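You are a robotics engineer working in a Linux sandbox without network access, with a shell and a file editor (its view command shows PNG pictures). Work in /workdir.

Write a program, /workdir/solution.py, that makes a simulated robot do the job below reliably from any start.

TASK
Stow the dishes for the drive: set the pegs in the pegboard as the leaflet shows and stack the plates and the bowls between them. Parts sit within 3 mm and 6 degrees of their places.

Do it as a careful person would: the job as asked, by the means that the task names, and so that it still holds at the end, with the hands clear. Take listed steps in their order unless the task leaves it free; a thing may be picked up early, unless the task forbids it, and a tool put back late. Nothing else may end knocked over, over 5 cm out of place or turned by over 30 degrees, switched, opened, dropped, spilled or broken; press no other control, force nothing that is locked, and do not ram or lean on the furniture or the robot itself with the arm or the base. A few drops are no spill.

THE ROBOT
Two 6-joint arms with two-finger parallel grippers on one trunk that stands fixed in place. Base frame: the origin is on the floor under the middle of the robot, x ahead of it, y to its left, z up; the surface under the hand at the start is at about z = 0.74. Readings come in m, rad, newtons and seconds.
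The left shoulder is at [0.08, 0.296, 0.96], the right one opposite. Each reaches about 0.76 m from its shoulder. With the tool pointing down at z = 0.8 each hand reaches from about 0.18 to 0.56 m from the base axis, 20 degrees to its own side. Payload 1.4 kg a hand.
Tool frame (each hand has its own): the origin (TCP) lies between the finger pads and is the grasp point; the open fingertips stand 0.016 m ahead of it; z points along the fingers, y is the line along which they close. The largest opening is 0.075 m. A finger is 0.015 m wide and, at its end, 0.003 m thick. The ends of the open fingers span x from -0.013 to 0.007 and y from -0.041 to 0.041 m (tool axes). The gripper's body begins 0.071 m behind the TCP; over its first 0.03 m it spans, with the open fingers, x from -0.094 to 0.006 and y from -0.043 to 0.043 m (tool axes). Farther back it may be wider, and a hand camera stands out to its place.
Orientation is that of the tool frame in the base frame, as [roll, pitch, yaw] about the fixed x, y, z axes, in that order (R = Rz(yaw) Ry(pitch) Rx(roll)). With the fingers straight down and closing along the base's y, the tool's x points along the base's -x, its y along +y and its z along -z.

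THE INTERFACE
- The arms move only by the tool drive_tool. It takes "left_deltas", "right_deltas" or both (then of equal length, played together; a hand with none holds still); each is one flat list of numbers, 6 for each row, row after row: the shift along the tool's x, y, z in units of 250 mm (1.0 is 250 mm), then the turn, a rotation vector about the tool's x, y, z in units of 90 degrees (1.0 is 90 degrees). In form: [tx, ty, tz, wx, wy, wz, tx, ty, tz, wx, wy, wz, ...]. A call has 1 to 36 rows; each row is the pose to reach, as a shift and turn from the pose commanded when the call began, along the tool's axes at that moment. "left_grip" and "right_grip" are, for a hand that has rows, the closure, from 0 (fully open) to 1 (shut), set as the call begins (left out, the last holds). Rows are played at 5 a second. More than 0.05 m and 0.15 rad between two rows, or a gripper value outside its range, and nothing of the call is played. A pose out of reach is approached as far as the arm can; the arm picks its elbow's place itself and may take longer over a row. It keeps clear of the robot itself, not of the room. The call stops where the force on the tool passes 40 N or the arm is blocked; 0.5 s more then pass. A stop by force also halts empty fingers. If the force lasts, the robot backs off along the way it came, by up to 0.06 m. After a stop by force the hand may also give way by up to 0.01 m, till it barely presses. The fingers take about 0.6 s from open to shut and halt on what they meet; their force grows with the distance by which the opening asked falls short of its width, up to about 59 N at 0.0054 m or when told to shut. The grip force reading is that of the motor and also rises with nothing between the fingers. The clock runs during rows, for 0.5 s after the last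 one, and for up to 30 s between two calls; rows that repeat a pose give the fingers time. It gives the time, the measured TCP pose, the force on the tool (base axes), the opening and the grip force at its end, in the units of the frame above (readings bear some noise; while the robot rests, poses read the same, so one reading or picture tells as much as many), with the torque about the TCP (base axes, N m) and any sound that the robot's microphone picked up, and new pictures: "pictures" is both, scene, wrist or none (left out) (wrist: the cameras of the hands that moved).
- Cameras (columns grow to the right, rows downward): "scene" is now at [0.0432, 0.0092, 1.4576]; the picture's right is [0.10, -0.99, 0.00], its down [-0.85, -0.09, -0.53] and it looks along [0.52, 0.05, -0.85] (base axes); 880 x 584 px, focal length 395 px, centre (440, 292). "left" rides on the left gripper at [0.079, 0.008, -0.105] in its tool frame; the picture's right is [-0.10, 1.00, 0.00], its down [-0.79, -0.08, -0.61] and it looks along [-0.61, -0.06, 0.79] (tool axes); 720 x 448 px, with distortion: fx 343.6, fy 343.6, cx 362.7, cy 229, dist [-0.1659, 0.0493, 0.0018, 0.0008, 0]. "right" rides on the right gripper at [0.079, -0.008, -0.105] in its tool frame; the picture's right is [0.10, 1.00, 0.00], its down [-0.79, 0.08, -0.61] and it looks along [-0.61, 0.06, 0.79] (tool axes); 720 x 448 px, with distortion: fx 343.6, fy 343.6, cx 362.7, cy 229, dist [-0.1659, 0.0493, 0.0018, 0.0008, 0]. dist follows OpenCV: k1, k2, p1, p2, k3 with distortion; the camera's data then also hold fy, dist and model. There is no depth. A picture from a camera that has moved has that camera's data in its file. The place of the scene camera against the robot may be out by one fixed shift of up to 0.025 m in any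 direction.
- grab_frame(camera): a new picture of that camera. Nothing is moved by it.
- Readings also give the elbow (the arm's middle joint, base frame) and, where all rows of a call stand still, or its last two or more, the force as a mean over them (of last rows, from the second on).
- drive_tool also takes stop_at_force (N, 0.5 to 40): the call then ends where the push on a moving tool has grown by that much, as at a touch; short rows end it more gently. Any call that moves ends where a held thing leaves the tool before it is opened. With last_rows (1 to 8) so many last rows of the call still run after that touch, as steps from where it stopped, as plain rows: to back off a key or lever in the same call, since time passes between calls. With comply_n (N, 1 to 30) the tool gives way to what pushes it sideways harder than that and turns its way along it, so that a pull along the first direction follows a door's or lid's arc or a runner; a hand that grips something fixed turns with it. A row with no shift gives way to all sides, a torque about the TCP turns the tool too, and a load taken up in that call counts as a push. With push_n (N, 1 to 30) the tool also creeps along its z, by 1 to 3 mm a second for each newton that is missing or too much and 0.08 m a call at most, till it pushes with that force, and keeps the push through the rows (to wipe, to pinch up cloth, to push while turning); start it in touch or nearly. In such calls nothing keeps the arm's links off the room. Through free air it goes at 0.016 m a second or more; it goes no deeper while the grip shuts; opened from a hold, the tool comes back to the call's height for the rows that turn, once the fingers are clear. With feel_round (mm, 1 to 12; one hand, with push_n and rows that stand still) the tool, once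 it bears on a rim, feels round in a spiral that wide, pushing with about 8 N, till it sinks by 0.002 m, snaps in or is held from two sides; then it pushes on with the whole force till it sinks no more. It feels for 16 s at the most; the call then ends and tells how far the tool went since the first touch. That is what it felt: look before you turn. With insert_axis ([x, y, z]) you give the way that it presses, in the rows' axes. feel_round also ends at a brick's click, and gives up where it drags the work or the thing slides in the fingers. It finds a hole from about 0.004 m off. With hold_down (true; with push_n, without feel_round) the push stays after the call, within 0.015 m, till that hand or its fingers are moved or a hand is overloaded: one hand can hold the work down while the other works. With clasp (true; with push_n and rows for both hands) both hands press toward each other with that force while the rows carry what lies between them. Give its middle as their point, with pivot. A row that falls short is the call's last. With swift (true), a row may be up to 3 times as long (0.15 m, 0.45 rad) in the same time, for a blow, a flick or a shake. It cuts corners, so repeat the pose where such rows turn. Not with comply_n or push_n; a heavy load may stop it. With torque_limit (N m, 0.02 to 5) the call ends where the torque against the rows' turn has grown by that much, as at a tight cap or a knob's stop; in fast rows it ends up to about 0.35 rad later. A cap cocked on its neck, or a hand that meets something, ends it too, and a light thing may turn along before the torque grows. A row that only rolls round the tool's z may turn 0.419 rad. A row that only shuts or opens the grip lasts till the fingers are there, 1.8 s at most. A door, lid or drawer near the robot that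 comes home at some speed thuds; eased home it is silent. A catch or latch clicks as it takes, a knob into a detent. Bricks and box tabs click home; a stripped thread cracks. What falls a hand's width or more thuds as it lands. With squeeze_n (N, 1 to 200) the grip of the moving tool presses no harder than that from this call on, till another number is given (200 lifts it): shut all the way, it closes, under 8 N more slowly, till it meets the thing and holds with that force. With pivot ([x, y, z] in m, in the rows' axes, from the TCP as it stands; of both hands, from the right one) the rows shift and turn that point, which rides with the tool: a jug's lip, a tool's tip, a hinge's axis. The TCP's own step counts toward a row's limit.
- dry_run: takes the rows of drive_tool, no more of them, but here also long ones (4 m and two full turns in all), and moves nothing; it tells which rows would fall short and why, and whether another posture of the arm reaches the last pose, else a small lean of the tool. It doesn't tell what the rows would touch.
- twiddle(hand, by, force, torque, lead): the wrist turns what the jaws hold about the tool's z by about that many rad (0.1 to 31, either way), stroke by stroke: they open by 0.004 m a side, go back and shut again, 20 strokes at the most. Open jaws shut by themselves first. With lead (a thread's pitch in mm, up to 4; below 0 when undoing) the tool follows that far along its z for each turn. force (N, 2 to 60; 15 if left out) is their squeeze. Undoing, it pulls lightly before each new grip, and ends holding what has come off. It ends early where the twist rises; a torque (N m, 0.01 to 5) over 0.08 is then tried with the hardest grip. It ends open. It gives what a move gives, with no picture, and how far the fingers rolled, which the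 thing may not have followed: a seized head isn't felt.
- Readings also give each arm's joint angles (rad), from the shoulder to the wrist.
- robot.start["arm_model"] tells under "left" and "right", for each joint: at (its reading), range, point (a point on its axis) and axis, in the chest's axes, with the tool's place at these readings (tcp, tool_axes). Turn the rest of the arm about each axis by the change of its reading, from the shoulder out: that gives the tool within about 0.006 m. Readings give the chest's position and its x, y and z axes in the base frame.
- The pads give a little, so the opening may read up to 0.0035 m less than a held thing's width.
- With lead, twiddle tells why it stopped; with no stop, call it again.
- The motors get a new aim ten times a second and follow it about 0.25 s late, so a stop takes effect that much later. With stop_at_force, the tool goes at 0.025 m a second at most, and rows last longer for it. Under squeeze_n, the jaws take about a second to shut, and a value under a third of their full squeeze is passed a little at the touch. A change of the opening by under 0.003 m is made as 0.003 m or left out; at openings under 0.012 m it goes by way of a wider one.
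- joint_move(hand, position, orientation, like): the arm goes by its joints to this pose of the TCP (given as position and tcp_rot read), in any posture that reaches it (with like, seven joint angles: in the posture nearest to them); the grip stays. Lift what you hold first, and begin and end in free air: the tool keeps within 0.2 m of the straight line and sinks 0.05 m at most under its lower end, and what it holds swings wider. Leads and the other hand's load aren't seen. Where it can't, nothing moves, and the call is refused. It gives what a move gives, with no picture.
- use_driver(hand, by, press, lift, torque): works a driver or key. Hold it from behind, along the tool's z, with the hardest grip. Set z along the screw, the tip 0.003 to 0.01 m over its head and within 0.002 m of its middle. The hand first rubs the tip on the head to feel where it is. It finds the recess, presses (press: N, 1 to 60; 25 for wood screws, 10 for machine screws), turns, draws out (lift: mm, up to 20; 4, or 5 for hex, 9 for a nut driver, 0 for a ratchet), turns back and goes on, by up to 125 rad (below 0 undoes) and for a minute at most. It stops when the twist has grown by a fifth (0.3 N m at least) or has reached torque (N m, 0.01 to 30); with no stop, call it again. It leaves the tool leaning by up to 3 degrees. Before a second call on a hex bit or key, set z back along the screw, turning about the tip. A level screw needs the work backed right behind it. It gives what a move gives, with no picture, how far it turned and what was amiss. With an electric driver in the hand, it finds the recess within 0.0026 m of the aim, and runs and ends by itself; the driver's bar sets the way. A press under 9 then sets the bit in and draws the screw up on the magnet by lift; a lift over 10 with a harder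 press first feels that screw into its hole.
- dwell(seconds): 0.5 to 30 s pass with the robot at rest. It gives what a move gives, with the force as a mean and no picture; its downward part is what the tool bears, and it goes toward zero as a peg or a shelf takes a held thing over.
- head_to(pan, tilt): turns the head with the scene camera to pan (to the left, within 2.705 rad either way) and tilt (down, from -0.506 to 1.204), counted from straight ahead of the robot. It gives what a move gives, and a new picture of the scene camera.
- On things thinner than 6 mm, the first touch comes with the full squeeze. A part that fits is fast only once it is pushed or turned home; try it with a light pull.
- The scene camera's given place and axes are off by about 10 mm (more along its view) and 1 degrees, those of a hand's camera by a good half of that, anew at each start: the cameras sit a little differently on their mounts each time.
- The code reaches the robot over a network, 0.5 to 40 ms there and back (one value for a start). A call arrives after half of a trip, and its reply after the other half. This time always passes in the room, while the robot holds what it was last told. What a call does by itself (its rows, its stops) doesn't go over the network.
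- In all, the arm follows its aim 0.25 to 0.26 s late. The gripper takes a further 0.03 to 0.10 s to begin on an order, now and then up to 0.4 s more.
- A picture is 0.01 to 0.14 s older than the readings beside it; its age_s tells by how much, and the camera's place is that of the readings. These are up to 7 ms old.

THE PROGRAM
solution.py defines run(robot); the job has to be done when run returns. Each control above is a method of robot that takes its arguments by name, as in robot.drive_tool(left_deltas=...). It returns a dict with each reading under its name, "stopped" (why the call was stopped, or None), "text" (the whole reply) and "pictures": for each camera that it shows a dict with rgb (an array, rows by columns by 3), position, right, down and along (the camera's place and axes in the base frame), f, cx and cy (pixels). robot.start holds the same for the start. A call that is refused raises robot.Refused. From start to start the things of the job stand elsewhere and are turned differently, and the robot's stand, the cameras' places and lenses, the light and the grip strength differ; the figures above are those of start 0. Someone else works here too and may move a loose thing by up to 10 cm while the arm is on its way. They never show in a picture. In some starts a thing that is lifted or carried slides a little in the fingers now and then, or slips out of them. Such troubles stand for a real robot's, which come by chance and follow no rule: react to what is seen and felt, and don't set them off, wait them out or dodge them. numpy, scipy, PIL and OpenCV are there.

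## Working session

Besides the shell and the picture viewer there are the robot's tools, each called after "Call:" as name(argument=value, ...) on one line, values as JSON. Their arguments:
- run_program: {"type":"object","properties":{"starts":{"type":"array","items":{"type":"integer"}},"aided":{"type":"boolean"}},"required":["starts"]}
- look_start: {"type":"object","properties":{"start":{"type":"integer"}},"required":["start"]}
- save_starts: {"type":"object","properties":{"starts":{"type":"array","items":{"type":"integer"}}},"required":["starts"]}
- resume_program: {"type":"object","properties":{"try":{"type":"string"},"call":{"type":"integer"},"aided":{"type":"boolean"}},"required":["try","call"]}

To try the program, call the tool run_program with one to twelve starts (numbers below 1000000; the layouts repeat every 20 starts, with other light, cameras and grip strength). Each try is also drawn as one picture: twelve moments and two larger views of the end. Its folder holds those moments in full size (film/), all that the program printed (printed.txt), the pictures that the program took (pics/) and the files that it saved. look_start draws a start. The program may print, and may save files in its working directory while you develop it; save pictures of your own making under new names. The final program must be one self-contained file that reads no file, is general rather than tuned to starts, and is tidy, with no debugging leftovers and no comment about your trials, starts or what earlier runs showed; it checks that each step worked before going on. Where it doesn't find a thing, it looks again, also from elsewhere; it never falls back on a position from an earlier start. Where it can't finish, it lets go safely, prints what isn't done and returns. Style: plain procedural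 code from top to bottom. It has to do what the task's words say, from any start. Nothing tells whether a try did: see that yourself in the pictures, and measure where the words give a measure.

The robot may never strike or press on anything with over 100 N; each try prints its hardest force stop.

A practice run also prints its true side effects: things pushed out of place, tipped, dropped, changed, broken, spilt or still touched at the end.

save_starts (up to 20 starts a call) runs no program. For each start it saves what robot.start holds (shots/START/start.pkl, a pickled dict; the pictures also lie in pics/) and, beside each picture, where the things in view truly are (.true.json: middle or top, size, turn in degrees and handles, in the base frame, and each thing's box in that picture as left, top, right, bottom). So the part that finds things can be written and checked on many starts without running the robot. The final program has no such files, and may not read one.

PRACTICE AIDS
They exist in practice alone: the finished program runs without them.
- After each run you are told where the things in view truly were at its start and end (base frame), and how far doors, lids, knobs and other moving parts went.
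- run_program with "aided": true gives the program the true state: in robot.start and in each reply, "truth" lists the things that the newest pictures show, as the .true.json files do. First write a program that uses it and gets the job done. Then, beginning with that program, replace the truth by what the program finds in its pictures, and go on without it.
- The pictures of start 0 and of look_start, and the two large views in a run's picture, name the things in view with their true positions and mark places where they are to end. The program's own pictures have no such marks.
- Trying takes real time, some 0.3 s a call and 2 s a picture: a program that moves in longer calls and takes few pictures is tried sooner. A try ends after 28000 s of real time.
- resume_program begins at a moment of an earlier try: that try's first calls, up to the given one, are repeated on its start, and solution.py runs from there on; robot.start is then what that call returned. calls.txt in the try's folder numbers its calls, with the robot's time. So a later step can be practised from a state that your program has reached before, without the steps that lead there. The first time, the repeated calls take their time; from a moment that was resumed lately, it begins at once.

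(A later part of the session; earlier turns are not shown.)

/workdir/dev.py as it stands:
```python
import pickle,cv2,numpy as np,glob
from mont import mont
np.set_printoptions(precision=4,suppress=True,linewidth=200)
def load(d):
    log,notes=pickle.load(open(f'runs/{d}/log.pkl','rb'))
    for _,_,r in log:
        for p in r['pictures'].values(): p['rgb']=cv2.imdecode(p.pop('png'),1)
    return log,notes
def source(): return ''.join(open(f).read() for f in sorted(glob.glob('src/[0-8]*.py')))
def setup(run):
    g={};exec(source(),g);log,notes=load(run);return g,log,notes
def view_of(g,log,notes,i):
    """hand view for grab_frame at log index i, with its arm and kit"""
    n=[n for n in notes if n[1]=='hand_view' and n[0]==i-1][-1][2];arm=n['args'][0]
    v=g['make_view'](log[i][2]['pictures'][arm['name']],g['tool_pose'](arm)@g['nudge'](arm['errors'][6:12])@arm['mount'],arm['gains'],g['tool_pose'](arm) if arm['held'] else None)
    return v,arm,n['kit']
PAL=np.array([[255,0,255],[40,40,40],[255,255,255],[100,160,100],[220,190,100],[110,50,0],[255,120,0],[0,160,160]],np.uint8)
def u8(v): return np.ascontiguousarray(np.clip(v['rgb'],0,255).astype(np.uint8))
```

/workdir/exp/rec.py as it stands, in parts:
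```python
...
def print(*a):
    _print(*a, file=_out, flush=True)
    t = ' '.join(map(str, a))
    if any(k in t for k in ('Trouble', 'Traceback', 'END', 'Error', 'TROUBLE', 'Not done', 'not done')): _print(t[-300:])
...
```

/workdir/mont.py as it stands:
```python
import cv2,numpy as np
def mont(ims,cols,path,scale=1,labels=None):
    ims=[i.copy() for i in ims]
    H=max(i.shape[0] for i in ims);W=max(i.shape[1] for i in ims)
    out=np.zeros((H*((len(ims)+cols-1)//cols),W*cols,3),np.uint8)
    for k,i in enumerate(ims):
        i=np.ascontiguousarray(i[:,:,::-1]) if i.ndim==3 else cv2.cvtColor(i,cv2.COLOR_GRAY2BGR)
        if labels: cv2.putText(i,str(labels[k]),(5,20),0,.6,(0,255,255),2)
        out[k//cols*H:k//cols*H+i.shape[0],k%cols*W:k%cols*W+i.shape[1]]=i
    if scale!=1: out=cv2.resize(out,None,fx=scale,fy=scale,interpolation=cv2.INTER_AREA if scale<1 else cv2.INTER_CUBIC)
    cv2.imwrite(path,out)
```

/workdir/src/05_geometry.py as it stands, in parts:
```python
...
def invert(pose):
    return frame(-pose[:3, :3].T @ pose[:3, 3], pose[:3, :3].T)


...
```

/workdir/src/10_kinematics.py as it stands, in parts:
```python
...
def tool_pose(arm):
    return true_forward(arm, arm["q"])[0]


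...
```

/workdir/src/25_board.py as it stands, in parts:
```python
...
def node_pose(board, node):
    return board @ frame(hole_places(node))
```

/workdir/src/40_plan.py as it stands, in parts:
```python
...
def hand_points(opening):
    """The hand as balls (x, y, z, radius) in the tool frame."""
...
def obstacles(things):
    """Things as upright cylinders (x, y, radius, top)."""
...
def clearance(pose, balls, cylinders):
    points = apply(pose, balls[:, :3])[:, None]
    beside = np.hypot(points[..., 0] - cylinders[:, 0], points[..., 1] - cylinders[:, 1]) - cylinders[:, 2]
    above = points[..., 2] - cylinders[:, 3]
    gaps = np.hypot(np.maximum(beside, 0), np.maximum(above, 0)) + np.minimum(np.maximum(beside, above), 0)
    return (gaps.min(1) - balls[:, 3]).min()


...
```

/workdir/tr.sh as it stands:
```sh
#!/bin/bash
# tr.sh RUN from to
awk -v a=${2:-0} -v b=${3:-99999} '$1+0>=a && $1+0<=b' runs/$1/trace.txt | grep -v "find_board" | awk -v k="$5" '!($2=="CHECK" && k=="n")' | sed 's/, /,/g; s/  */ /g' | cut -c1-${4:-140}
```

```bash
cd /workdir && cat show.py fitshow.py; grep -n "Trouble" runs/019_start12/trace.txt | head; awk '/Trouble/{c++} c<1' runs/019_start12/trace.txt | tail -12 | cut -c1-200; awk '/Trouble/{c++} c>=1' runs/019_start12/trace.txt | head -50 | cut -c1-200
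```

```text
import sys
from dev import *
g,log,notes=setup(sys.argv[1]);ims=[];lab=[]
cl='-c' in sys.argv
for a in sys.argv[2:]:
    if a=='-c':continue
    i=int(a);P=log[i][2]['pictures']
    if 'scene' in P: ims.append(P['scene']['rgb'][100:548,100:820]);lab.append(a);continue
    v,arm,kit=view_of(g,log,notes,i);ims.append(u8(v));lab.append(a)
    if cl: ims.append(PAL[v['classes']]);lab.append(a)
mont(ims,2 if len(ims)<5 else 3,'tmp/a.png',1 if len(ims)<5 else .8,lab)
import sys
from dev import *
g,log,notes=setup(sys.argv[1]);globals().update(g);ims=[]
for a in sys.argv[2:]:
    v,arm,kit=view_of(g,log,notes,int(a));kind=arm['held']['kind'];
    try: P=held_pose(arm,v)
    except Trouble: P=tool_pose(arm)@arm['held']['hold']
    pts,nor,ed,w=(trace_peg if kind in PEG_LENGTH else trace_rim)(v,P,kind,2)
    px=project(v,apply(P,pts));c=np.int32(px.mean(0));o=np.maximum(c-90,0);S=3
    for base in (u8(v),PAL[v['classes']]):
        im=cv2.resize(base[o[1]:o[1]+180,o[0]:o[0]+180],None,fx=S,fy=S,interpolation=cv2.INTER_CUBIC)
        for p,e,ww in zip(px,ed,w):
            cv2.circle(im,tuple(np.int32((p-o+.5)*S).tolist()),1,(0,255,0),-1)
            if ww>.25: cv2.circle(im,tuple(np.int32((e-o+.5)*S).tolist()),1,(255,0,0),-1)
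        ims.append(im)
mont(ims,len(ims) if len(ims)<3 else 4,'tmp/a.png',1 if len(ims)<3 else .85)
145:Trouble: the tall peg is not seen in the hand
185:Trouble: the tall peg is not seen in the hand
237:Trouble: the tall peg is not seen in the hand
266:Trouble: the tall peg is not where it was
277:    raise Trouble(f"the {NAME[kind]} is not where it was")
278:<run_path>.Trouble: the tall peg is not where it was
124    find_board (19, ([-0.1, -0.7, -1.1], [-0.1, -0.0, -0.1]))
124    sight ('thing', [-0.3, -0.1, 0.1], 'axis', [0.8, 0.2], 'hold', [10.2, 0.1, 31.4], 0.5)
124 let_go [534.7, -14.6, 754.3]
126    set_fingers (30.7, 0.1)
128    find_board (22, ([1.2, 0.1, 3.3], [0.1, -0.2, 0.0]))
128    CHECK [-0.2, -0.2, 0.2] [0.2, 0.2] 0.98
128 transfer ======== tall t=202 real=351
128    plan ('right', 2.1, [353.2, 60.2, 755.8], [662.5, -83.6, 754.0], -45.0)
131    find_upright [[1.2, 2.6, 3.3], [1.2, 2.7, 0.7]]
132 settle ([-1.4, -0.2], -2.3)
133    settle ([-1.5, 0.6], -2.0)
135    set_fingers (18.7, 58.0)
Trouble: the tall peg is not seen in the hand
139 recover 
141    find_board (26, ([-0.0, -0.0, 0.0], [0.0, 0.0, 0.0]))
141    find_upright 6
141    find_upright 10
141    find_upright 2
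141    find_upright 3
141    survey [('t', [353.0, -181.0]), ('t', [353.5, -100.8]), ('t', [353.6, -60.6]), ('t', [726.4, -209.0]), ('p', [629.0, 277.1]), ('p', [413.2, 272.9]), ('b', [415.1, -272.0]), ('b', [608.2, -291.7
141 transfer ======== tall t=227 real=394
144    find_board (13, ([-2.4, -1.4, -2.6], [-0.5, 0.1, -0.3]))
144    sight ('thing', [12.8, 2.4, 22.6], 'axis', [-2.0, -0.7], 'hold', [35.6, 0.2, 44.7], 0.38)
144 settle ([-5.6, -2.3], -14.6)
146    settle ([0.9, 1.0], -0.0)
146 settle ([1.2, 1.0], -8.0)
149    settle ([-0.6, 3.4], -8.8)
150    find_board (14, ([0.7, -1.0, 0.8], [0.0, 0.0, -0.0]))
150    sight ('thing', [3.1, -2.1, 8.1], 'axis', [0.2, -0.5], 'hold', [35.6, 0.2, 44.7], 0.4)
150 settle ([-0.3, 2.3], -8.1)
153    settle ([0.2, 0.4], -7.5)
154    find_board (13, ([-0.1, 0.3, 0.0], [0.0, -0.0, 0.1]))
154    sight ('thing', [2.4, -0.6, 7.6], 'axis', [0.3, -0.9], 'hold', [35.6, 0.2, 44.7], 0.4)
154 settle ([0.4, 0.8], -7.6)
156    settle ([0.1, 0.9], -7.7)
157    find_board (14, ([0.2, -0.3, 0.1], [-0.0, -0.0, -0.0]))
157    sight ('thing', [2.6, -0.5, 7.6], 'axis', [0.2, -1.0], 'hold', [35.6, 0.2, 44.7], 0.4)
159    lower (745.3, 'off', 0.9, [627.7, -169.6, 746.3])
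159 settle ([3.3, 0.4], -6.9)
160    settle ([0.4, -0.0], -1.5)
161    find_board (12, ([0.1, -0.1, -1.5], [-0.1, 0.1, -0.2]))
161    sight ('thing', [1.0, 0.2, -0.1], 'axis', [1.2, -1.2], 'hold', [35.5, 0.2, 44.8], 0.49)
161 let_go [628.8, -169.7, 751.8]
163    set_fingers (31.7, 0.0)
165    find_board (12, ([0.8, -0.7, 3.1], [-0.0, -0.2, 0.0]))
165    CHECK [1.4, 0.3, -0.5] [0.2, -0.1] 0.82
165 transfer ======== tall t=258 real=448
165    plan ('right', 2.6, [353.5, -100.8, 755.8], [662.5, -83.6, 754.0], -45.0)
168    find_upright [[-2.9, 2.9, 1.1], [-2.9, 3.0, 1.1]]
169 settle ([-1.1, -1.0], 0.9)
170    settle ([-0.6, 1.7], -0.3)
172    set_fingers (18.7, 57.7)
Trouble: the tall peg is not seen in the hand
176 recover 
178    find_board (24, ([-0.1, -0.0, 0.1], [0.0, 0.0, 0.0]))
178    find_upright 7
178    find_upright 9
178    find_upright 2
178    find_upright 3
178    survey [('t', [353.6, -60.7]), ('t', [353.0, -181.0]), ('t', [726.4, -209.2]), ('p', [413.2, 272.9]), ('p', [629.0, 277.1]), ('b', [415.1, -272.0]), ('b', [608.2, -291.7]), ('b', [397.1, -417.7
178 transfer ======== tall t=283 real=485
181    find_board (19, ([-0.6, -2.2, -0.3], [-0.2, 0.0, -0.5]))
```

```bash
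cd /workdir && python3 fitshow.py 019_start12 139 176 157 161
```

```text
(no output)
```

View /workdir/tmp/a.png

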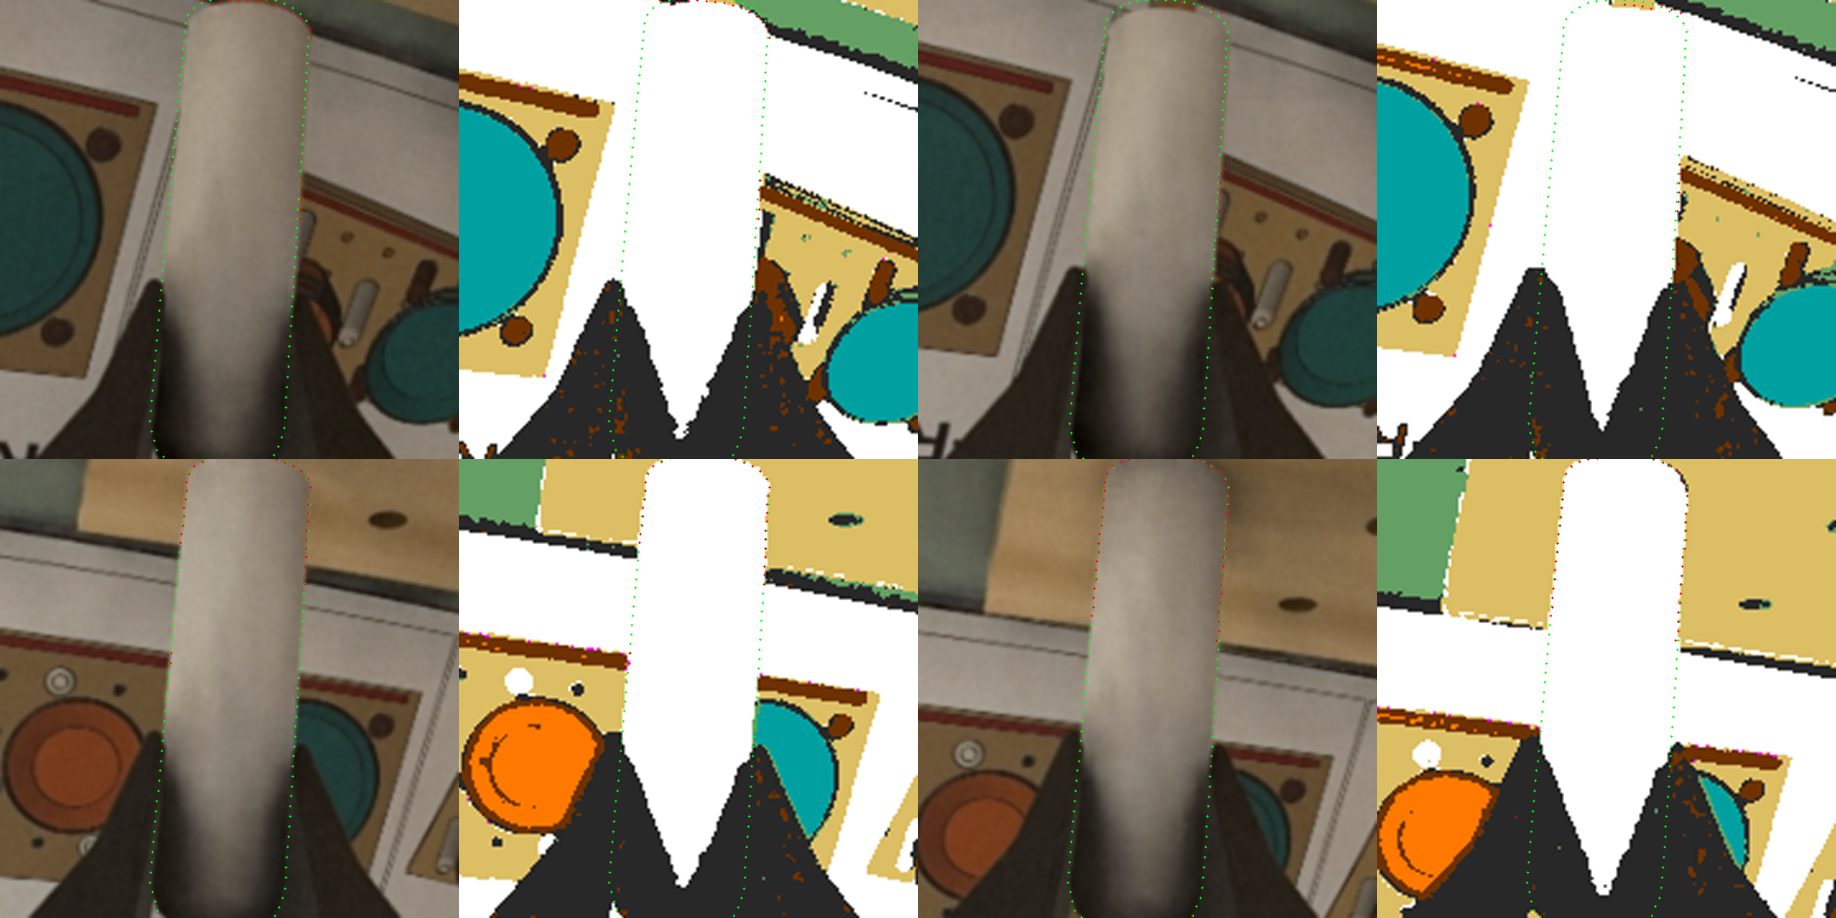

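```bash
cd /workdir && for s in 11 14; do echo == $s; grep -n -B9 -A14 '!!' runs/019_start$s/trace.txt | grep -v "find_upright [0-9]" | cut -c1-230 | head -40; done
```

```text
== 11
402-417    find_board (0, None)
403-417    track_board ([-1.6, -2.1, 0.9], [-0.0, 0.0, -0.2])
404-417    CHECK [0.1, -0.2, -0.7] [-0.4, -0.0] 0.97
405-417 transfer ======== bowl t=524 real=874
406-417    plan ('right', 1.7, [474.8, -380.3, 787.7], [530.9, -41.2, 801.8], -9.0)
407-421    find_upright [[-1.2, -2.5, -0.7]]
408-422 settle ([-0.3, -0.2], 0.2)
409-422    settle ([-0.3, -0.2], 0.2)
410-424    set_fingers (2.2, 53.9)
411:426 !! stopped in row 5 (right hand): the held thing left the tool; the commanded pose is now the measured one []
412-Trouble: the right arm was held up (stopped in row 5 (right hand): the held thing left the tool; the commanded pose is now the measured one)
413-426 recover 
414-428    set_fingers (34.1, 0.0)
415-430    find_board (9, ([0.6, -0.1, -0.2], [-0.0, 0.0, -0.1]))
420-430    survey [('b', [319.8, -255.3]), ('b', [468.8, -369.1]), ('b', [574.8, -223.1])]
421-430 transfer ======== bowl t=549 real=902
422-430    plan ('right', 1.8, [574.8, -223.1, 788.1], [530.9, -41.2, 801.8], -9.0)
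423-433    find_upright [[-0.7, 0.5, -0.7]]
424-434 settle ([-0.7, 1.5], -2.2)
425-436    settle ([-1.1, 1.2], -1.3)
== 14
297-286    find_board (0, None)
298-286    track_board ([1.2, 2.4, 1.0], [-0.1, -0.0, 0.1])
299-286    CHECK [-1.1, 0.4, -0.3] [-0.3, 0.1] 0.81
300-286 transfer ======== plate t=377 real=658
301-286    plan ('left', 1.4, [412.9, 447.2, 770.7], [561.0, 188.7, 793.5], -9.0)
302-289    find_upright [[0.9, 6.4, -1.4]]
303-290 settle ([-0.0, -2.7], 1.2)
304-291    settle ([-0.3, 0.0], 0.8)
305-293    set_fingers (1.9, 51.1)
306:294 !! stopped in row 5 (left hand): the held thing left the tool; the commanded pose is now the measured one []
307-Trouble: the left arm was held up (stopped in row 5 (left hand): the held thing left the tool; the commanded pose is now the measured one)
308-294 recover 
309-296    set_fingers (34.0, 0.1)
310-298    find_board (9, ([0.2, -0.0, -0.5], [0.0, 0.1, 0.3]))
315-298    survey [('p', [417.5, 446.4]), ('b', [450.0, -281.4]), ('b', [383.1, -135.5]), ('b', [638.1, -149.3])]
316-298 transfer ======== plate t=395 real=681
317-298    plan ('left', 1.9, [417.5, 446.4, 770.7], [561.0, 188.7, 793.5], -9.0)
318-301    find_upright [[2.0, 3.0, -1.4]]
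319-302 settle ([-0.9, 1.0], -0.3)
320-303    settle ([-1.1, 0.6], -0.1)
```

```bash
cd /workdir && cat > jumps.py <<'E'
# print changes in truth of things between consecutive pictures that show them
import sys,pickle,numpy as np
for run in sys.argv[1:]:
    log,notes=pickle.load(open(f'runs/{run}/log.pkl','rb'))
    for i,(n,kw,r) in enumerate(log):
        if r.get('stopped'): print(run,i,r['stopped'][:200]); print(r['text'][:700])
r=log[0][2]['truth'];print(r[0],r[1],r[9])
E
python3 jumps.py 019_start11 019_start14
```

```text
019_start11 426 stopped in row 5 (right hand): the held thing left the tool; the commanded pose is now the measured one
time_s: 543.3
left_position: [0.1827, 0.386, 1.004]
left_tcp_rot: [-3.117, 0.011, -2.442]
left_force: [-0.2, -0.5, 0.3]
left_ft_torque: [0.03, -0.01, -0.02]
left_gripper_width: 0.0341
left_gripper_force: 0.0
left_joint angles: [-0.653, -0.305, 0.0, 1.984, 1.45, 1.546, 0.045]
left_elbow: [0.013, 0.2639, 1.2121]
right_position: [0.4561, -0.3416, 0.8619]
right_tcp_rot: [-2.705, 0.143, -2.541]
right_force: [0.5, 0.1, -0.1]
right_ft_torque: [-0.04, 0.01, 0.0]
right_gripper_width: 0.0
right_gripper_force: 42.1
right_joint angles: [0.077, 0.414, 0.0, 1.869, 0.513, 1.876, -0.546]
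right_elbow: [0.1859, -0.2901, 1.2019]
right joints allow a turn about the tool's z of: [2.618, -1.396]
chest position: [
019_start14 294 stopped in row 5 (left hand): the held thing left the tool; the commanded pose is now the measured one
time_s: 389.8
left_position: [0.3506, 0.4765, 0.7974]
left_tcp_rot: [-2.672, 0.157, -1.6]
left_force: [0.3, -0.2, 0.0]
left_ft_torque: [-0.04, -0.03, 0.01]
left_gripper_width: 0.0
left_gripper_force: 39.7
left_joint angles: [-0.744, 0.309, 0.0, 2.379, 0.007, 1.353, 0.81]
left_elbow: [0.1339, 0.3682, 1.2111]
right_position: [0.1652, -0.3869, 0.9982]
right_tcp_rot: [-3.14, -0.066, 2.482]
right_force: [0.8, -0.3, -0.2]
right_ft_torque: [0.04, -0.02, 0.01]
right_gripper_width: 0.075
right_gripper_force: 0.1
right_joint angles: [-0.681, -0.29, 0.0, 2.012, 1.484, 1.573, -0.021]
right_elbow: [0.017, -0.265, 1.213]
left joints allow a turn about the tool's z of: [2.967, -1.222]
chest position: [0.00
{'name': 'dish pegboard', 'centre': [0.568, 0.118, 0.747], 'size': [0.33, 0.18, 0.014], 'yaw': -91.0, 'tilt': 0, 'foot_top_z': [0.74, 0.754]} {'name': 'short peg', 'centre': [0.358, 0.25, 0.771], 'size': [0.02, 0.02, 0.053], 'yaw': -83.0, 'tilt': 0, 'foot_top_z': [0.745, 0.798]} {'name': 'camping plate', 'centre': [0.422, 0.456, 0.755], 'size': [0.145, 0.145, 0.03], 'yaw': -105.0, 'tilt': 0, 'foot_top_z': [0.74, 0.77]}
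```

```bash
cd /workdir && cat > pegwatch.py <<'E'
# when does a seated peg change its truth?
import sys,pickle,numpy as np
for run in sys.argv[1:]:
    log,notes=pickle.load(open(f'runs/{run}/log.pkl','rb'))
    seen=[]
    for i,(n,kw,r) in enumerate(log):
        if n!='grab_frame':continue
        B=[t for t in r.get('truth',[]) if 'pegboard' in t['name']]
        if B: board=np.array(B[0]['centre'])
        for t in r.get('truth',[]):
            if t['name'].endswith(' peg') and t['tilt']>=2 and t['centre'][2]<0.789 and abs(t['centre'][0]-board[0])<0.08:
                key=(tuple(t['centre']),t['tilt'])
                if key not in seen: seen.append(key);print(run,i,t['name'],t['centre'],t['tilt'])
E
python3 pegwatch.py 019_start4 019_start11; grep -n "transfer ==\|plan\|let_go\|CHECK" runs/019_start4/trace.txt | tail -24 | cut -c1-150;  grep -n "transfer ==\|plan\|let_go\|CHECK" runs/019_start11/trace.txt | tail -18 | cut -c1-150
```

```text
019_start4 129 short peg [0.519, 0.125, 0.77] 2
019_start4 367 tall peg [0.515, 0.004, 0.785] 2
019_start4 373 tall peg [0.595, -0.038, 0.785] 2
019_start4 373 tall peg [0.517, 0.003, 0.785] 5
019_start4 378 tall peg [0.515, 0.002, 0.785] 5
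019_start4 460 tall peg [0.513, 0.008, 0.786] 6
019_start11 85 short peg [0.588, 0.059, 0.78] 2
019_start11 92 short peg [0.589, 0.059, 0.78] 2
019_start11 112 short peg [0.589, 0.058, 0.78] 2
019_start11 132 short peg [0.588, 0.058, 0.78] 2
019_start11 155 short peg [0.588, 0.059, 0.783] 2
019_start11 172 short peg [0.591, 0.057, 0.77] 2
019_start11 565 tall peg [0.477, -0.074, 0.786] 7
234:231 transfer ======== tall t=333 real=560
235:231    plan ('left', 0.3, [379.2, -53.1, 755.8], [516.2, 1.6, 754.0], -30.0)
253:252 let_go [514.7, -1.3, 755.3]
256:256    CHECK [-0.1, 0.1, -0.4] [0.3, -0.1] 0.89
257:256 transfer ======== plate t=363 real=616
258:256    plan ('left', 1.3, [418.4, 371.2, 770.4], [578.0, 180.9, 784.3], -9.0)
297:297 let_go [579.5, 182.2, 785.3]
301:301    CHECK [0.3, 0.7, -0.7] [-0.4, -0.1] 0.77
302:301 transfer ======== plate t=417 real=705
303:301    plan ('left', 1.6, [609.5, 405.1, 770.3], [578.0, 180.9, 793.5], -9.0)
336:329 let_go [579.1, 180.3, 799.3]
340:333    CHECK [-0.3, -0.0, -0.4] [-0.4, -0.1] 0.68
341:333 transfer ======== bowl t=456 real=768
342:333    plan ('left', 1.9, [386.3, -151.1, 788.2], [576.4, 20.9, 801.8], -9.0)
390:379 let_go [576.7, 15.3, 804.3]
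394:383    CHECK [-0.9, -0.3, -0.2] [-0.8, 0.2] 0.86
395:383 transfer ======== bowl t=515 real=889
396:383    plan ('right', 1.9, [523.5, -266.1, 788.0], [576.4, 20.9, 811.8], -18.0)
429:419 let_go [575.6, 20.5, 820.8]
433:423    CHECK [-1.4, -2.3, 0.8] [-0.5, -0.3] 0.88
434:423 transfer ======== bowl t=569 real=974
435:423    plan ('right', 1.4, [562.7, -139.2, 788.0], [576.4, 20.9, 821.8], -18.0)
470:456 let_go [577.7, 20.6, 827.2]
474:460    CHECK [-0.4, 1.5, 0.7] [-0.1, 0.2] 0.74
361:379 transfer ======== plate t=482 real=802
362:379    plan ('left', 1.5, [370.6, 331.0, 770.6], [518.5, 118.3, 793.5], -9.0)
400:413 let_go [520.5, 119.1, 800.4]
404:417    CHECK [0.1, -0.2, -0.7] [-0.4, -0.0] 0.97
405:417 transfer ======== bowl t=524 real=874
406:417    plan ('right', 1.7, [474.8, -380.3, 787.7], [530.9, -41.2, 801.8], -9.0)
421:430 transfer ======== bowl t=549 real=902
422:430    plan ('right', 1.8, [574.8, -223.1, 788.1], [530.9, -41.2, 801.8], -9.0)
456:454 let_go [532.6, -42.4, 802.7]
460:458    CHECK [0.1, -1.0, 0.3] [-0.6, -0.2] 0.82
461:458 transfer ======== bowl t=585 real=959
462:458    plan ('right', 1.3, [468.8, -369.1, 788.0], [530.9, -41.2, 811.8], -9.0)
495:490 let_go [532.5, -41.0, 819.2]
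499:494    CHECK [0.1, 0.4, 0.3] [-0.5, -0.0] 0.87
500:494 transfer ======== bowl t=629 real=1028
501:494    plan ('right', 1.7, [319.8, -255.3, 788.3], [530.9, -41.2, 821.8], -9.0)
573:561 let_go [529.1, -44.9, 825.7]
577:565    CHECK [-0.7, 2.3, 0.5] [-0.3, -0.0] 0.71
```

```bash
cd /workdir && ./tr.sh 019_start4 333 383 150; echo; ./tr.sh 019_start4 440 460 150; echo; ./tr.sh 019_start11 500 570 150
```

```text
333 track_board ([-1.1,-2.0,0.6],[-0.0,-0.0,-0.1])
333 CHECK [-0.3,-0.0,-0.4] [-0.4,-0.1] 0.68
333 transfer ======== bowl t=456 real=768
333 plan ('left',1.9,[386.3,-151.1,788.2],[576.4,20.9,801.8],-9.0)
336 find_upright [[0.6,-3.7,5.0]]
337 settle ([-0.8,0.9],-3.5)
338 settle ([-1.2,-1.0],1.6)
340 set_fingers (2.3,54.2)
346 track_board ([0.1,-3.9,1.3],[-0.1,0.0,-0.1])
346 sight ('thing',[-3.7,-5.5,-5.7],'axis',[-0.1,0.2],'hold',[-0.5,44.6,25.3],0.64)
346 settle ([3.6,-3.8],5.9)
350 settle ([-0.2,1.1],0.8)
351 track_board ([0.1,-0.8,0.8],[-0.1,0.0,-0.1])
351 sight ('thing',[0.3,-0.1,-1.7],'axis',[-1.0,-1.0],'hold',[-0.4,44.4,25.1],0.68)
352 track_board ([-0.3,0.3,0.4],[-0.0,0.0,0.1])
352 sight ('thing',[0.7,0.4,19.9],'axis',[-1.3,-1.7],'hold',[-0.5,44.4,25.1],0.68)
352 settle ([3.3,-1.6],-19.9)
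354 settle ([1.1,0.8],0.4)
354 settle ([1.1,0.8],0.4)
358 settle ([0.4,1.1],-1.3)
359 track_board ([0.2,0.1,-0.3],[0.0,-0.0,-0.0])
359 sight ('thing',[1.5,0.2,1.5],'axis',[-0.6,-0.9],'hold',[-0.5,44.6,25.2],0.61)
360 track_board ([-0.0,0.0,0.0],[-0.0,-0.0,0.0])
360 sight ('thing',[-0.0,-1.5,23.6],'axis',[-1.5,1.1],'hold',[-0.5,44.6,25.2],0.6)
360 settle ([5.1,-1.7],-22.1)
364 settle ([-1.6,2.0],-6.4)
364 settle ([-1.6,2.0],-7.9)
366 settle ([-0.6,0.2],-7.5)
367 track_board ([-0.0,0.5,-0.1],[0.0,0.0,-0.0])
367 sight ('thing',[2.0,-1.9,7.7],'axis',[-0.9,0.2],'hold',[-0.5,44.6,25.2],0.59)
367 settle ([-0.5,0.6],-6.2)
369 settle ([-2.7,3.0],-5.9)
369 settle ([-2.7,3.0],-7.4)
372 settle ([-3.7,3.1],-6.4)
373 track_board ([0.3,-0.4,0.1],[-0.0,0.0,-0.0])
373 sight ('thing',[4.6,-4.2,6.3],'axis',[-0.7,-0.3],'hold',[-0.8,44.6,25.1],0.62)
373 settle ([-3.3,2.7],-4.8)
376 settle ([-0.1,0.8],0.2)
376 settle ([-0.1,0.8],-1.3)
377 settle ([0.2,0.5],-1.4)
378 track_board ([0.1,-0.3,0.5],[-0.0,0.0,-0.0])
378 sight ('thing',[0.4,-1.4,0.9],'axis',[0.4,-1.1],'hold',[-0.7,44.5,25.0],0.56)
379 lower (755.2,'off',1.3,[576.2,16.1,756.5])
379 let_go [576.7,15.3,804.3]
381 set_fingers (34.2,0.0)
383 track_board ([-0.3,0.3,0.2],[-0.0,0.0,0.0])
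383 CHECK [-0.9,-0.3,-0.2] [-0.8,0.2] 0.86
383 transfer ======== bowl t=515 real=889
383 plan ('right',1.9,[523.5,-266.1,788.0],[576.4,20.9,811.8],-18.0)

440 track_board ([0.4,0.4,-0.7],[-0.0,-0.0,-0.0])
440 sight ('thing',[-0.6,-0.5,16.1],'axis',[-1.1,-0.1],'hold',[3.2,44.4,26.0],0.69)
440 settle ([4.0,2.5],-14.6)
444 settle ([-1.1,-0.4],0.0)
444 settle ([-1.1,-0.4],-1.5)
446 settle ([0.1,0.9],-0.9)
447 track_board ([0.9,0.8,2.0],[-0.0,0.0,0.0])
447 sight ('thing',[-1.2,-1.3,-1.2],'axis',[-0.4,0.3],'hold',[3.2,44.5,26.1],0.57)
447 settle ([0.5,1.3],2.7)
451 settle ([0.1,1.5],2.3)
451 settle ([0.1,1.5],0.8)
455 settle ([0.1,0.5],-0.8)
456 track_board ([-0.3,-0.4,0.5],[0.0,-0.0,-0.1])
456 sight ('thing',[0.2,0.1,0.2],'axis',[-0.7,-0.3],'hold',[3.1,44.6,26.4],0.59)
456 let_go [577.7,20.6,827.2]
458 set_fingers (34.2,0.2)
460 track_board ([0.3,-1.0,0.0],[0.0,0.0,-0.0])
460 CHECK [-0.4,1.5,0.7] [-0.1,0.2] 0.74

500 set_fingers (2.2,53.9)
506 track_board ([1.0,-0.5,0.3],[-0.0,-0.0,-0.0])
506 sight ('thing',[0.7,-0.9,1.2],'axis',[-0.1,-0.2],'hold',[1.5,44.4,27.3],0.57)
507 track_board ([0.5,-0.2,0.1],[0.0,-0.0,-0.0])
507 sight ('thing',[0.4,-0.7,13.6],'axis',[-0.6,-0.5],'hold',[1.5,44.4,27.3],0.57)
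507 settle ([2.7,1.7],-13.6)
510 settle ([1.3,1.7],4.2)
510 settle ([1.3,1.7],4.2)
514 settle ([0.4,0.5],3.2)
515 track_board ([0.1,-0.5,-0.3],[-0.0,-0.0,-0.1])
515 sight ('thing',[-1.1,-0.4,-2.9],'axis',[0.5,-0.6],'hold',[1.5,44.4,27.4],0.57)
516 track_board ([0.2,0.1,-0.1],[-0.0,-0.0,-0.1])
516 sight ('thing',[-1.2,-0.1,9.7],'axis',[-0.5,-0.9],'hold',[1.5,44.4,27.4],0.56)
516 settle ([3.9,0.3],-8.2)
520 settle ([3.8,0.5],5.1)
520 settle ([3.9,0.6],3.6)
524 settle ([-0.2,0.5],4.0)
525 track_board ([-0.7,-0.3,-1.1],[-0.0,-0.0,-0.0])
525 sight ('thing',[-1.0,-1.3,-2.8],'axis',[-0.3,-0.6],'hold',[1.5,44.3,27.2],0.51)
525 settle ([-0.3,0.6],4.2)
528 settle ([0.0,0.5],-0.9)
528 settle ([0.0,0.5],-2.4)
529 settle ([1.6,1.1],-0.3)
530 track_board ([0.6,0.5,1.1],[-0.0,0.0,0.0])
530 sight ('thing',[-2.6,-1.9,-0.9],'axis',[-0.5,-0.7],'hold',[1.5,44.4,27.3],0.51)
530 settle ([1.8,1.4],0.9)
533 settle ([2.9,1.3],3.1)
534 track_board ([-0.3,-0.2,-0.0],[0.0,0.0,0.0])
534 sight ('thing',[-4.3,-2.1,-2.8],'axis',[-0.4,-0.6],'hold',[1.6,44.2,26.8],0.49)
534 settle ([2.9,1.6],4.3)
537 settle ([2.2,1.4],3.9)
537 settle ([2.2,1.4],2.4)
540 settle ([1.6,0.4],2.0)
541 track_board ([-0.2,0.1,-0.1],[0.0,0.0,0.0])
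541 sight ('thing',[-2.8,-1.0,-2.3],'axis',[-1.2,-1.3],'hold',[1.5,44.4,27.4],0.51)
541 settle ([1.1,-0.1],3.8)
542 settle ([1.0,0.4],1.2)
542 settle ([1.0,0.4],-0.3)
545 settle ([2.0,1.0],1.8)
546 track_board ([0.4,-0.3,0.1],[-0.0,0.0,-0.0])
546 sight ('thing',[-4.2,-1.7,-1.9],'axis',[-1.3,-1.3],'hold',[1.5,44.4,27.4],0.51)
546 settle ([2.4,0.7],3.4)
547 settle ([1.6,0.3],1.9)
547 settle ([1.6,0.3],0.4)
549 settle ([2.3,0.7],2.2)
550 track_board ([-0.2,0.0,-0.2],[-0.0,0.0,0.0])
550 sight ('thing',[-4.4,-1.9,-2.0],'axis',[-1.8,-1.4],'hold',[1.5,44.4,27.4],0.49)
550 settle ([2.1,0.8],3.5)
552 settle ([1.2,0.6],2.4)
552 settle ([1.2,0.6],0.9)
556 settle ([1.6,1.4],2.4)
557 track_board ([-0.4,-0.1,-0.2],[-0.0,0.0,0.0])
557 sight ('thing',[-4.2,-2.7,-2.3],'axis',[-2.3,-1.4],'hold',[1.5,44.4,27.4],0.48)
557 settle ([1.4,1.5],3.7)
559 settle ([-0.2,0.8],1.7)
559 settle ([-0.2,0.8],0.2)
561 settle ([0.2,0.6],0.7)
561 let_go [529.1,-44.9,825.7]
563 set_fingers (34.1,0.1)
565 track_board ([0.7,-0.2,0.1],[-0.0,0.0,0.1])
565 CHECK [-0.7,2.3,0.5] [-0.3,-0.0] 0.71
567 find_upright 2
567 find_upright 8
567 find_upright 1
567 find_upright 1
567 survey []
```

```bash
cd /workdir && python3 show.py 019_start4 373 378 455 460
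```

```text
Traceback (most recent call last):
  File "/workdir/show.py", line 9, in <module>
    v,arm,kit=view_of(g,log,notes,i);ims.append(u8(v));lab.append(a)
              ~~~~~~~^^^^^^^^^^^^^^^
  File "/workdir/dev.py", line 14, in view_of
    n=[n for n in notes if n[1]=='hand_view' and n[0]==i-1][-1][2];arm=n['args'][0]
      ~~~~~~~~~~~~~~~~~~~~~~~~~~~~~~~~~~~~~~~~~~~~~~~~~~~~~^^^^
IndexError: list index out of range
```

```bash
cd /workdir && python3 show.py 019_start4 359 367 373 378 && cat > clear.py <<'E'
import sys
from dev import *
g,log,notes=setup(sys.argv[1]);globals().update(g)
for a in sys.argv[2:]:
    v,arm,kit=view_of(g,log,notes,int(a));T=tool_pose(arm);B=arm['board']
    balls=hand_points(arm['opening'])
    out=[]
    for node,kind in kit['pegs'].items():
        cyl=obstacles([{'kind':kind,'pose':node_pose(B,node)}])
        gaps=[clearance(T,balls[i:i+1],cyl) for i in range(len(balls))];i=int(np.argmin(gaps))
        if gaps[i]<0.02: out.append((node,round(gaps[i]*1000,1),(balls[i]*1000).round().tolist()))
    print(a,out,'tool in board',(invert(B)@T)[:3].round(3).tolist(),log[int(a)-1][2].get(arm['name']+'_force'))
E
python3 clear.py 019_start4 359 367 373 378 456
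```

```text
359 [((0, 1), np.float64(6.3), [-23.0, -6.0, 0.0, 0.0])] tool in board [[0.231, 0.887, 0.401, -0.049], [0.963, -0.15, -0.222, -0.069], [-0.137, 0.438, -0.889, 0.074]] [-7.6, 5.4, -0.6]
367 [((0, 1), np.float64(-0.2), [-32.0, -9.0, -10.0, 0.0])] tool in board [[0.227, 0.891, 0.394, -0.048], [0.966, -0.155, -0.208, -0.069], [-0.124, 0.427, -0.895, 0.059]] [-4.9, 4.4, 1.3]
373 [((0, 1), np.float64(-1.4), [-23.0, -6.0, 0.0, 0.0])] tool in board [[0.227, 0.892, 0.391, -0.044], [0.966, -0.157, -0.204, -0.072], [-0.121, 0.424, -0.898, 0.058]] [-5.6, 4.2, 0.1]
378 [((0, 1), np.float64(-1.9), [-32.0, -1.0, -10.0, 0.0])] tool in board [[0.224, 0.901, 0.372, -0.049], [0.968, -0.162, -0.191, -0.069], [-0.112, 0.403, -0.908, 0.054]] [-0.8, 2.3, -3.2]
456 [((2, 0), np.float64(9.6), [-15.0, -5.0, 8.0, 0.0])] tool in board [[-0.908, 0.146, 0.393, -0.014], [0.295, 0.889, 0.351, -0.13], [-0.298, 0.434, -0.85, 0.078]] [1.7, 2.0, -1.5]
```

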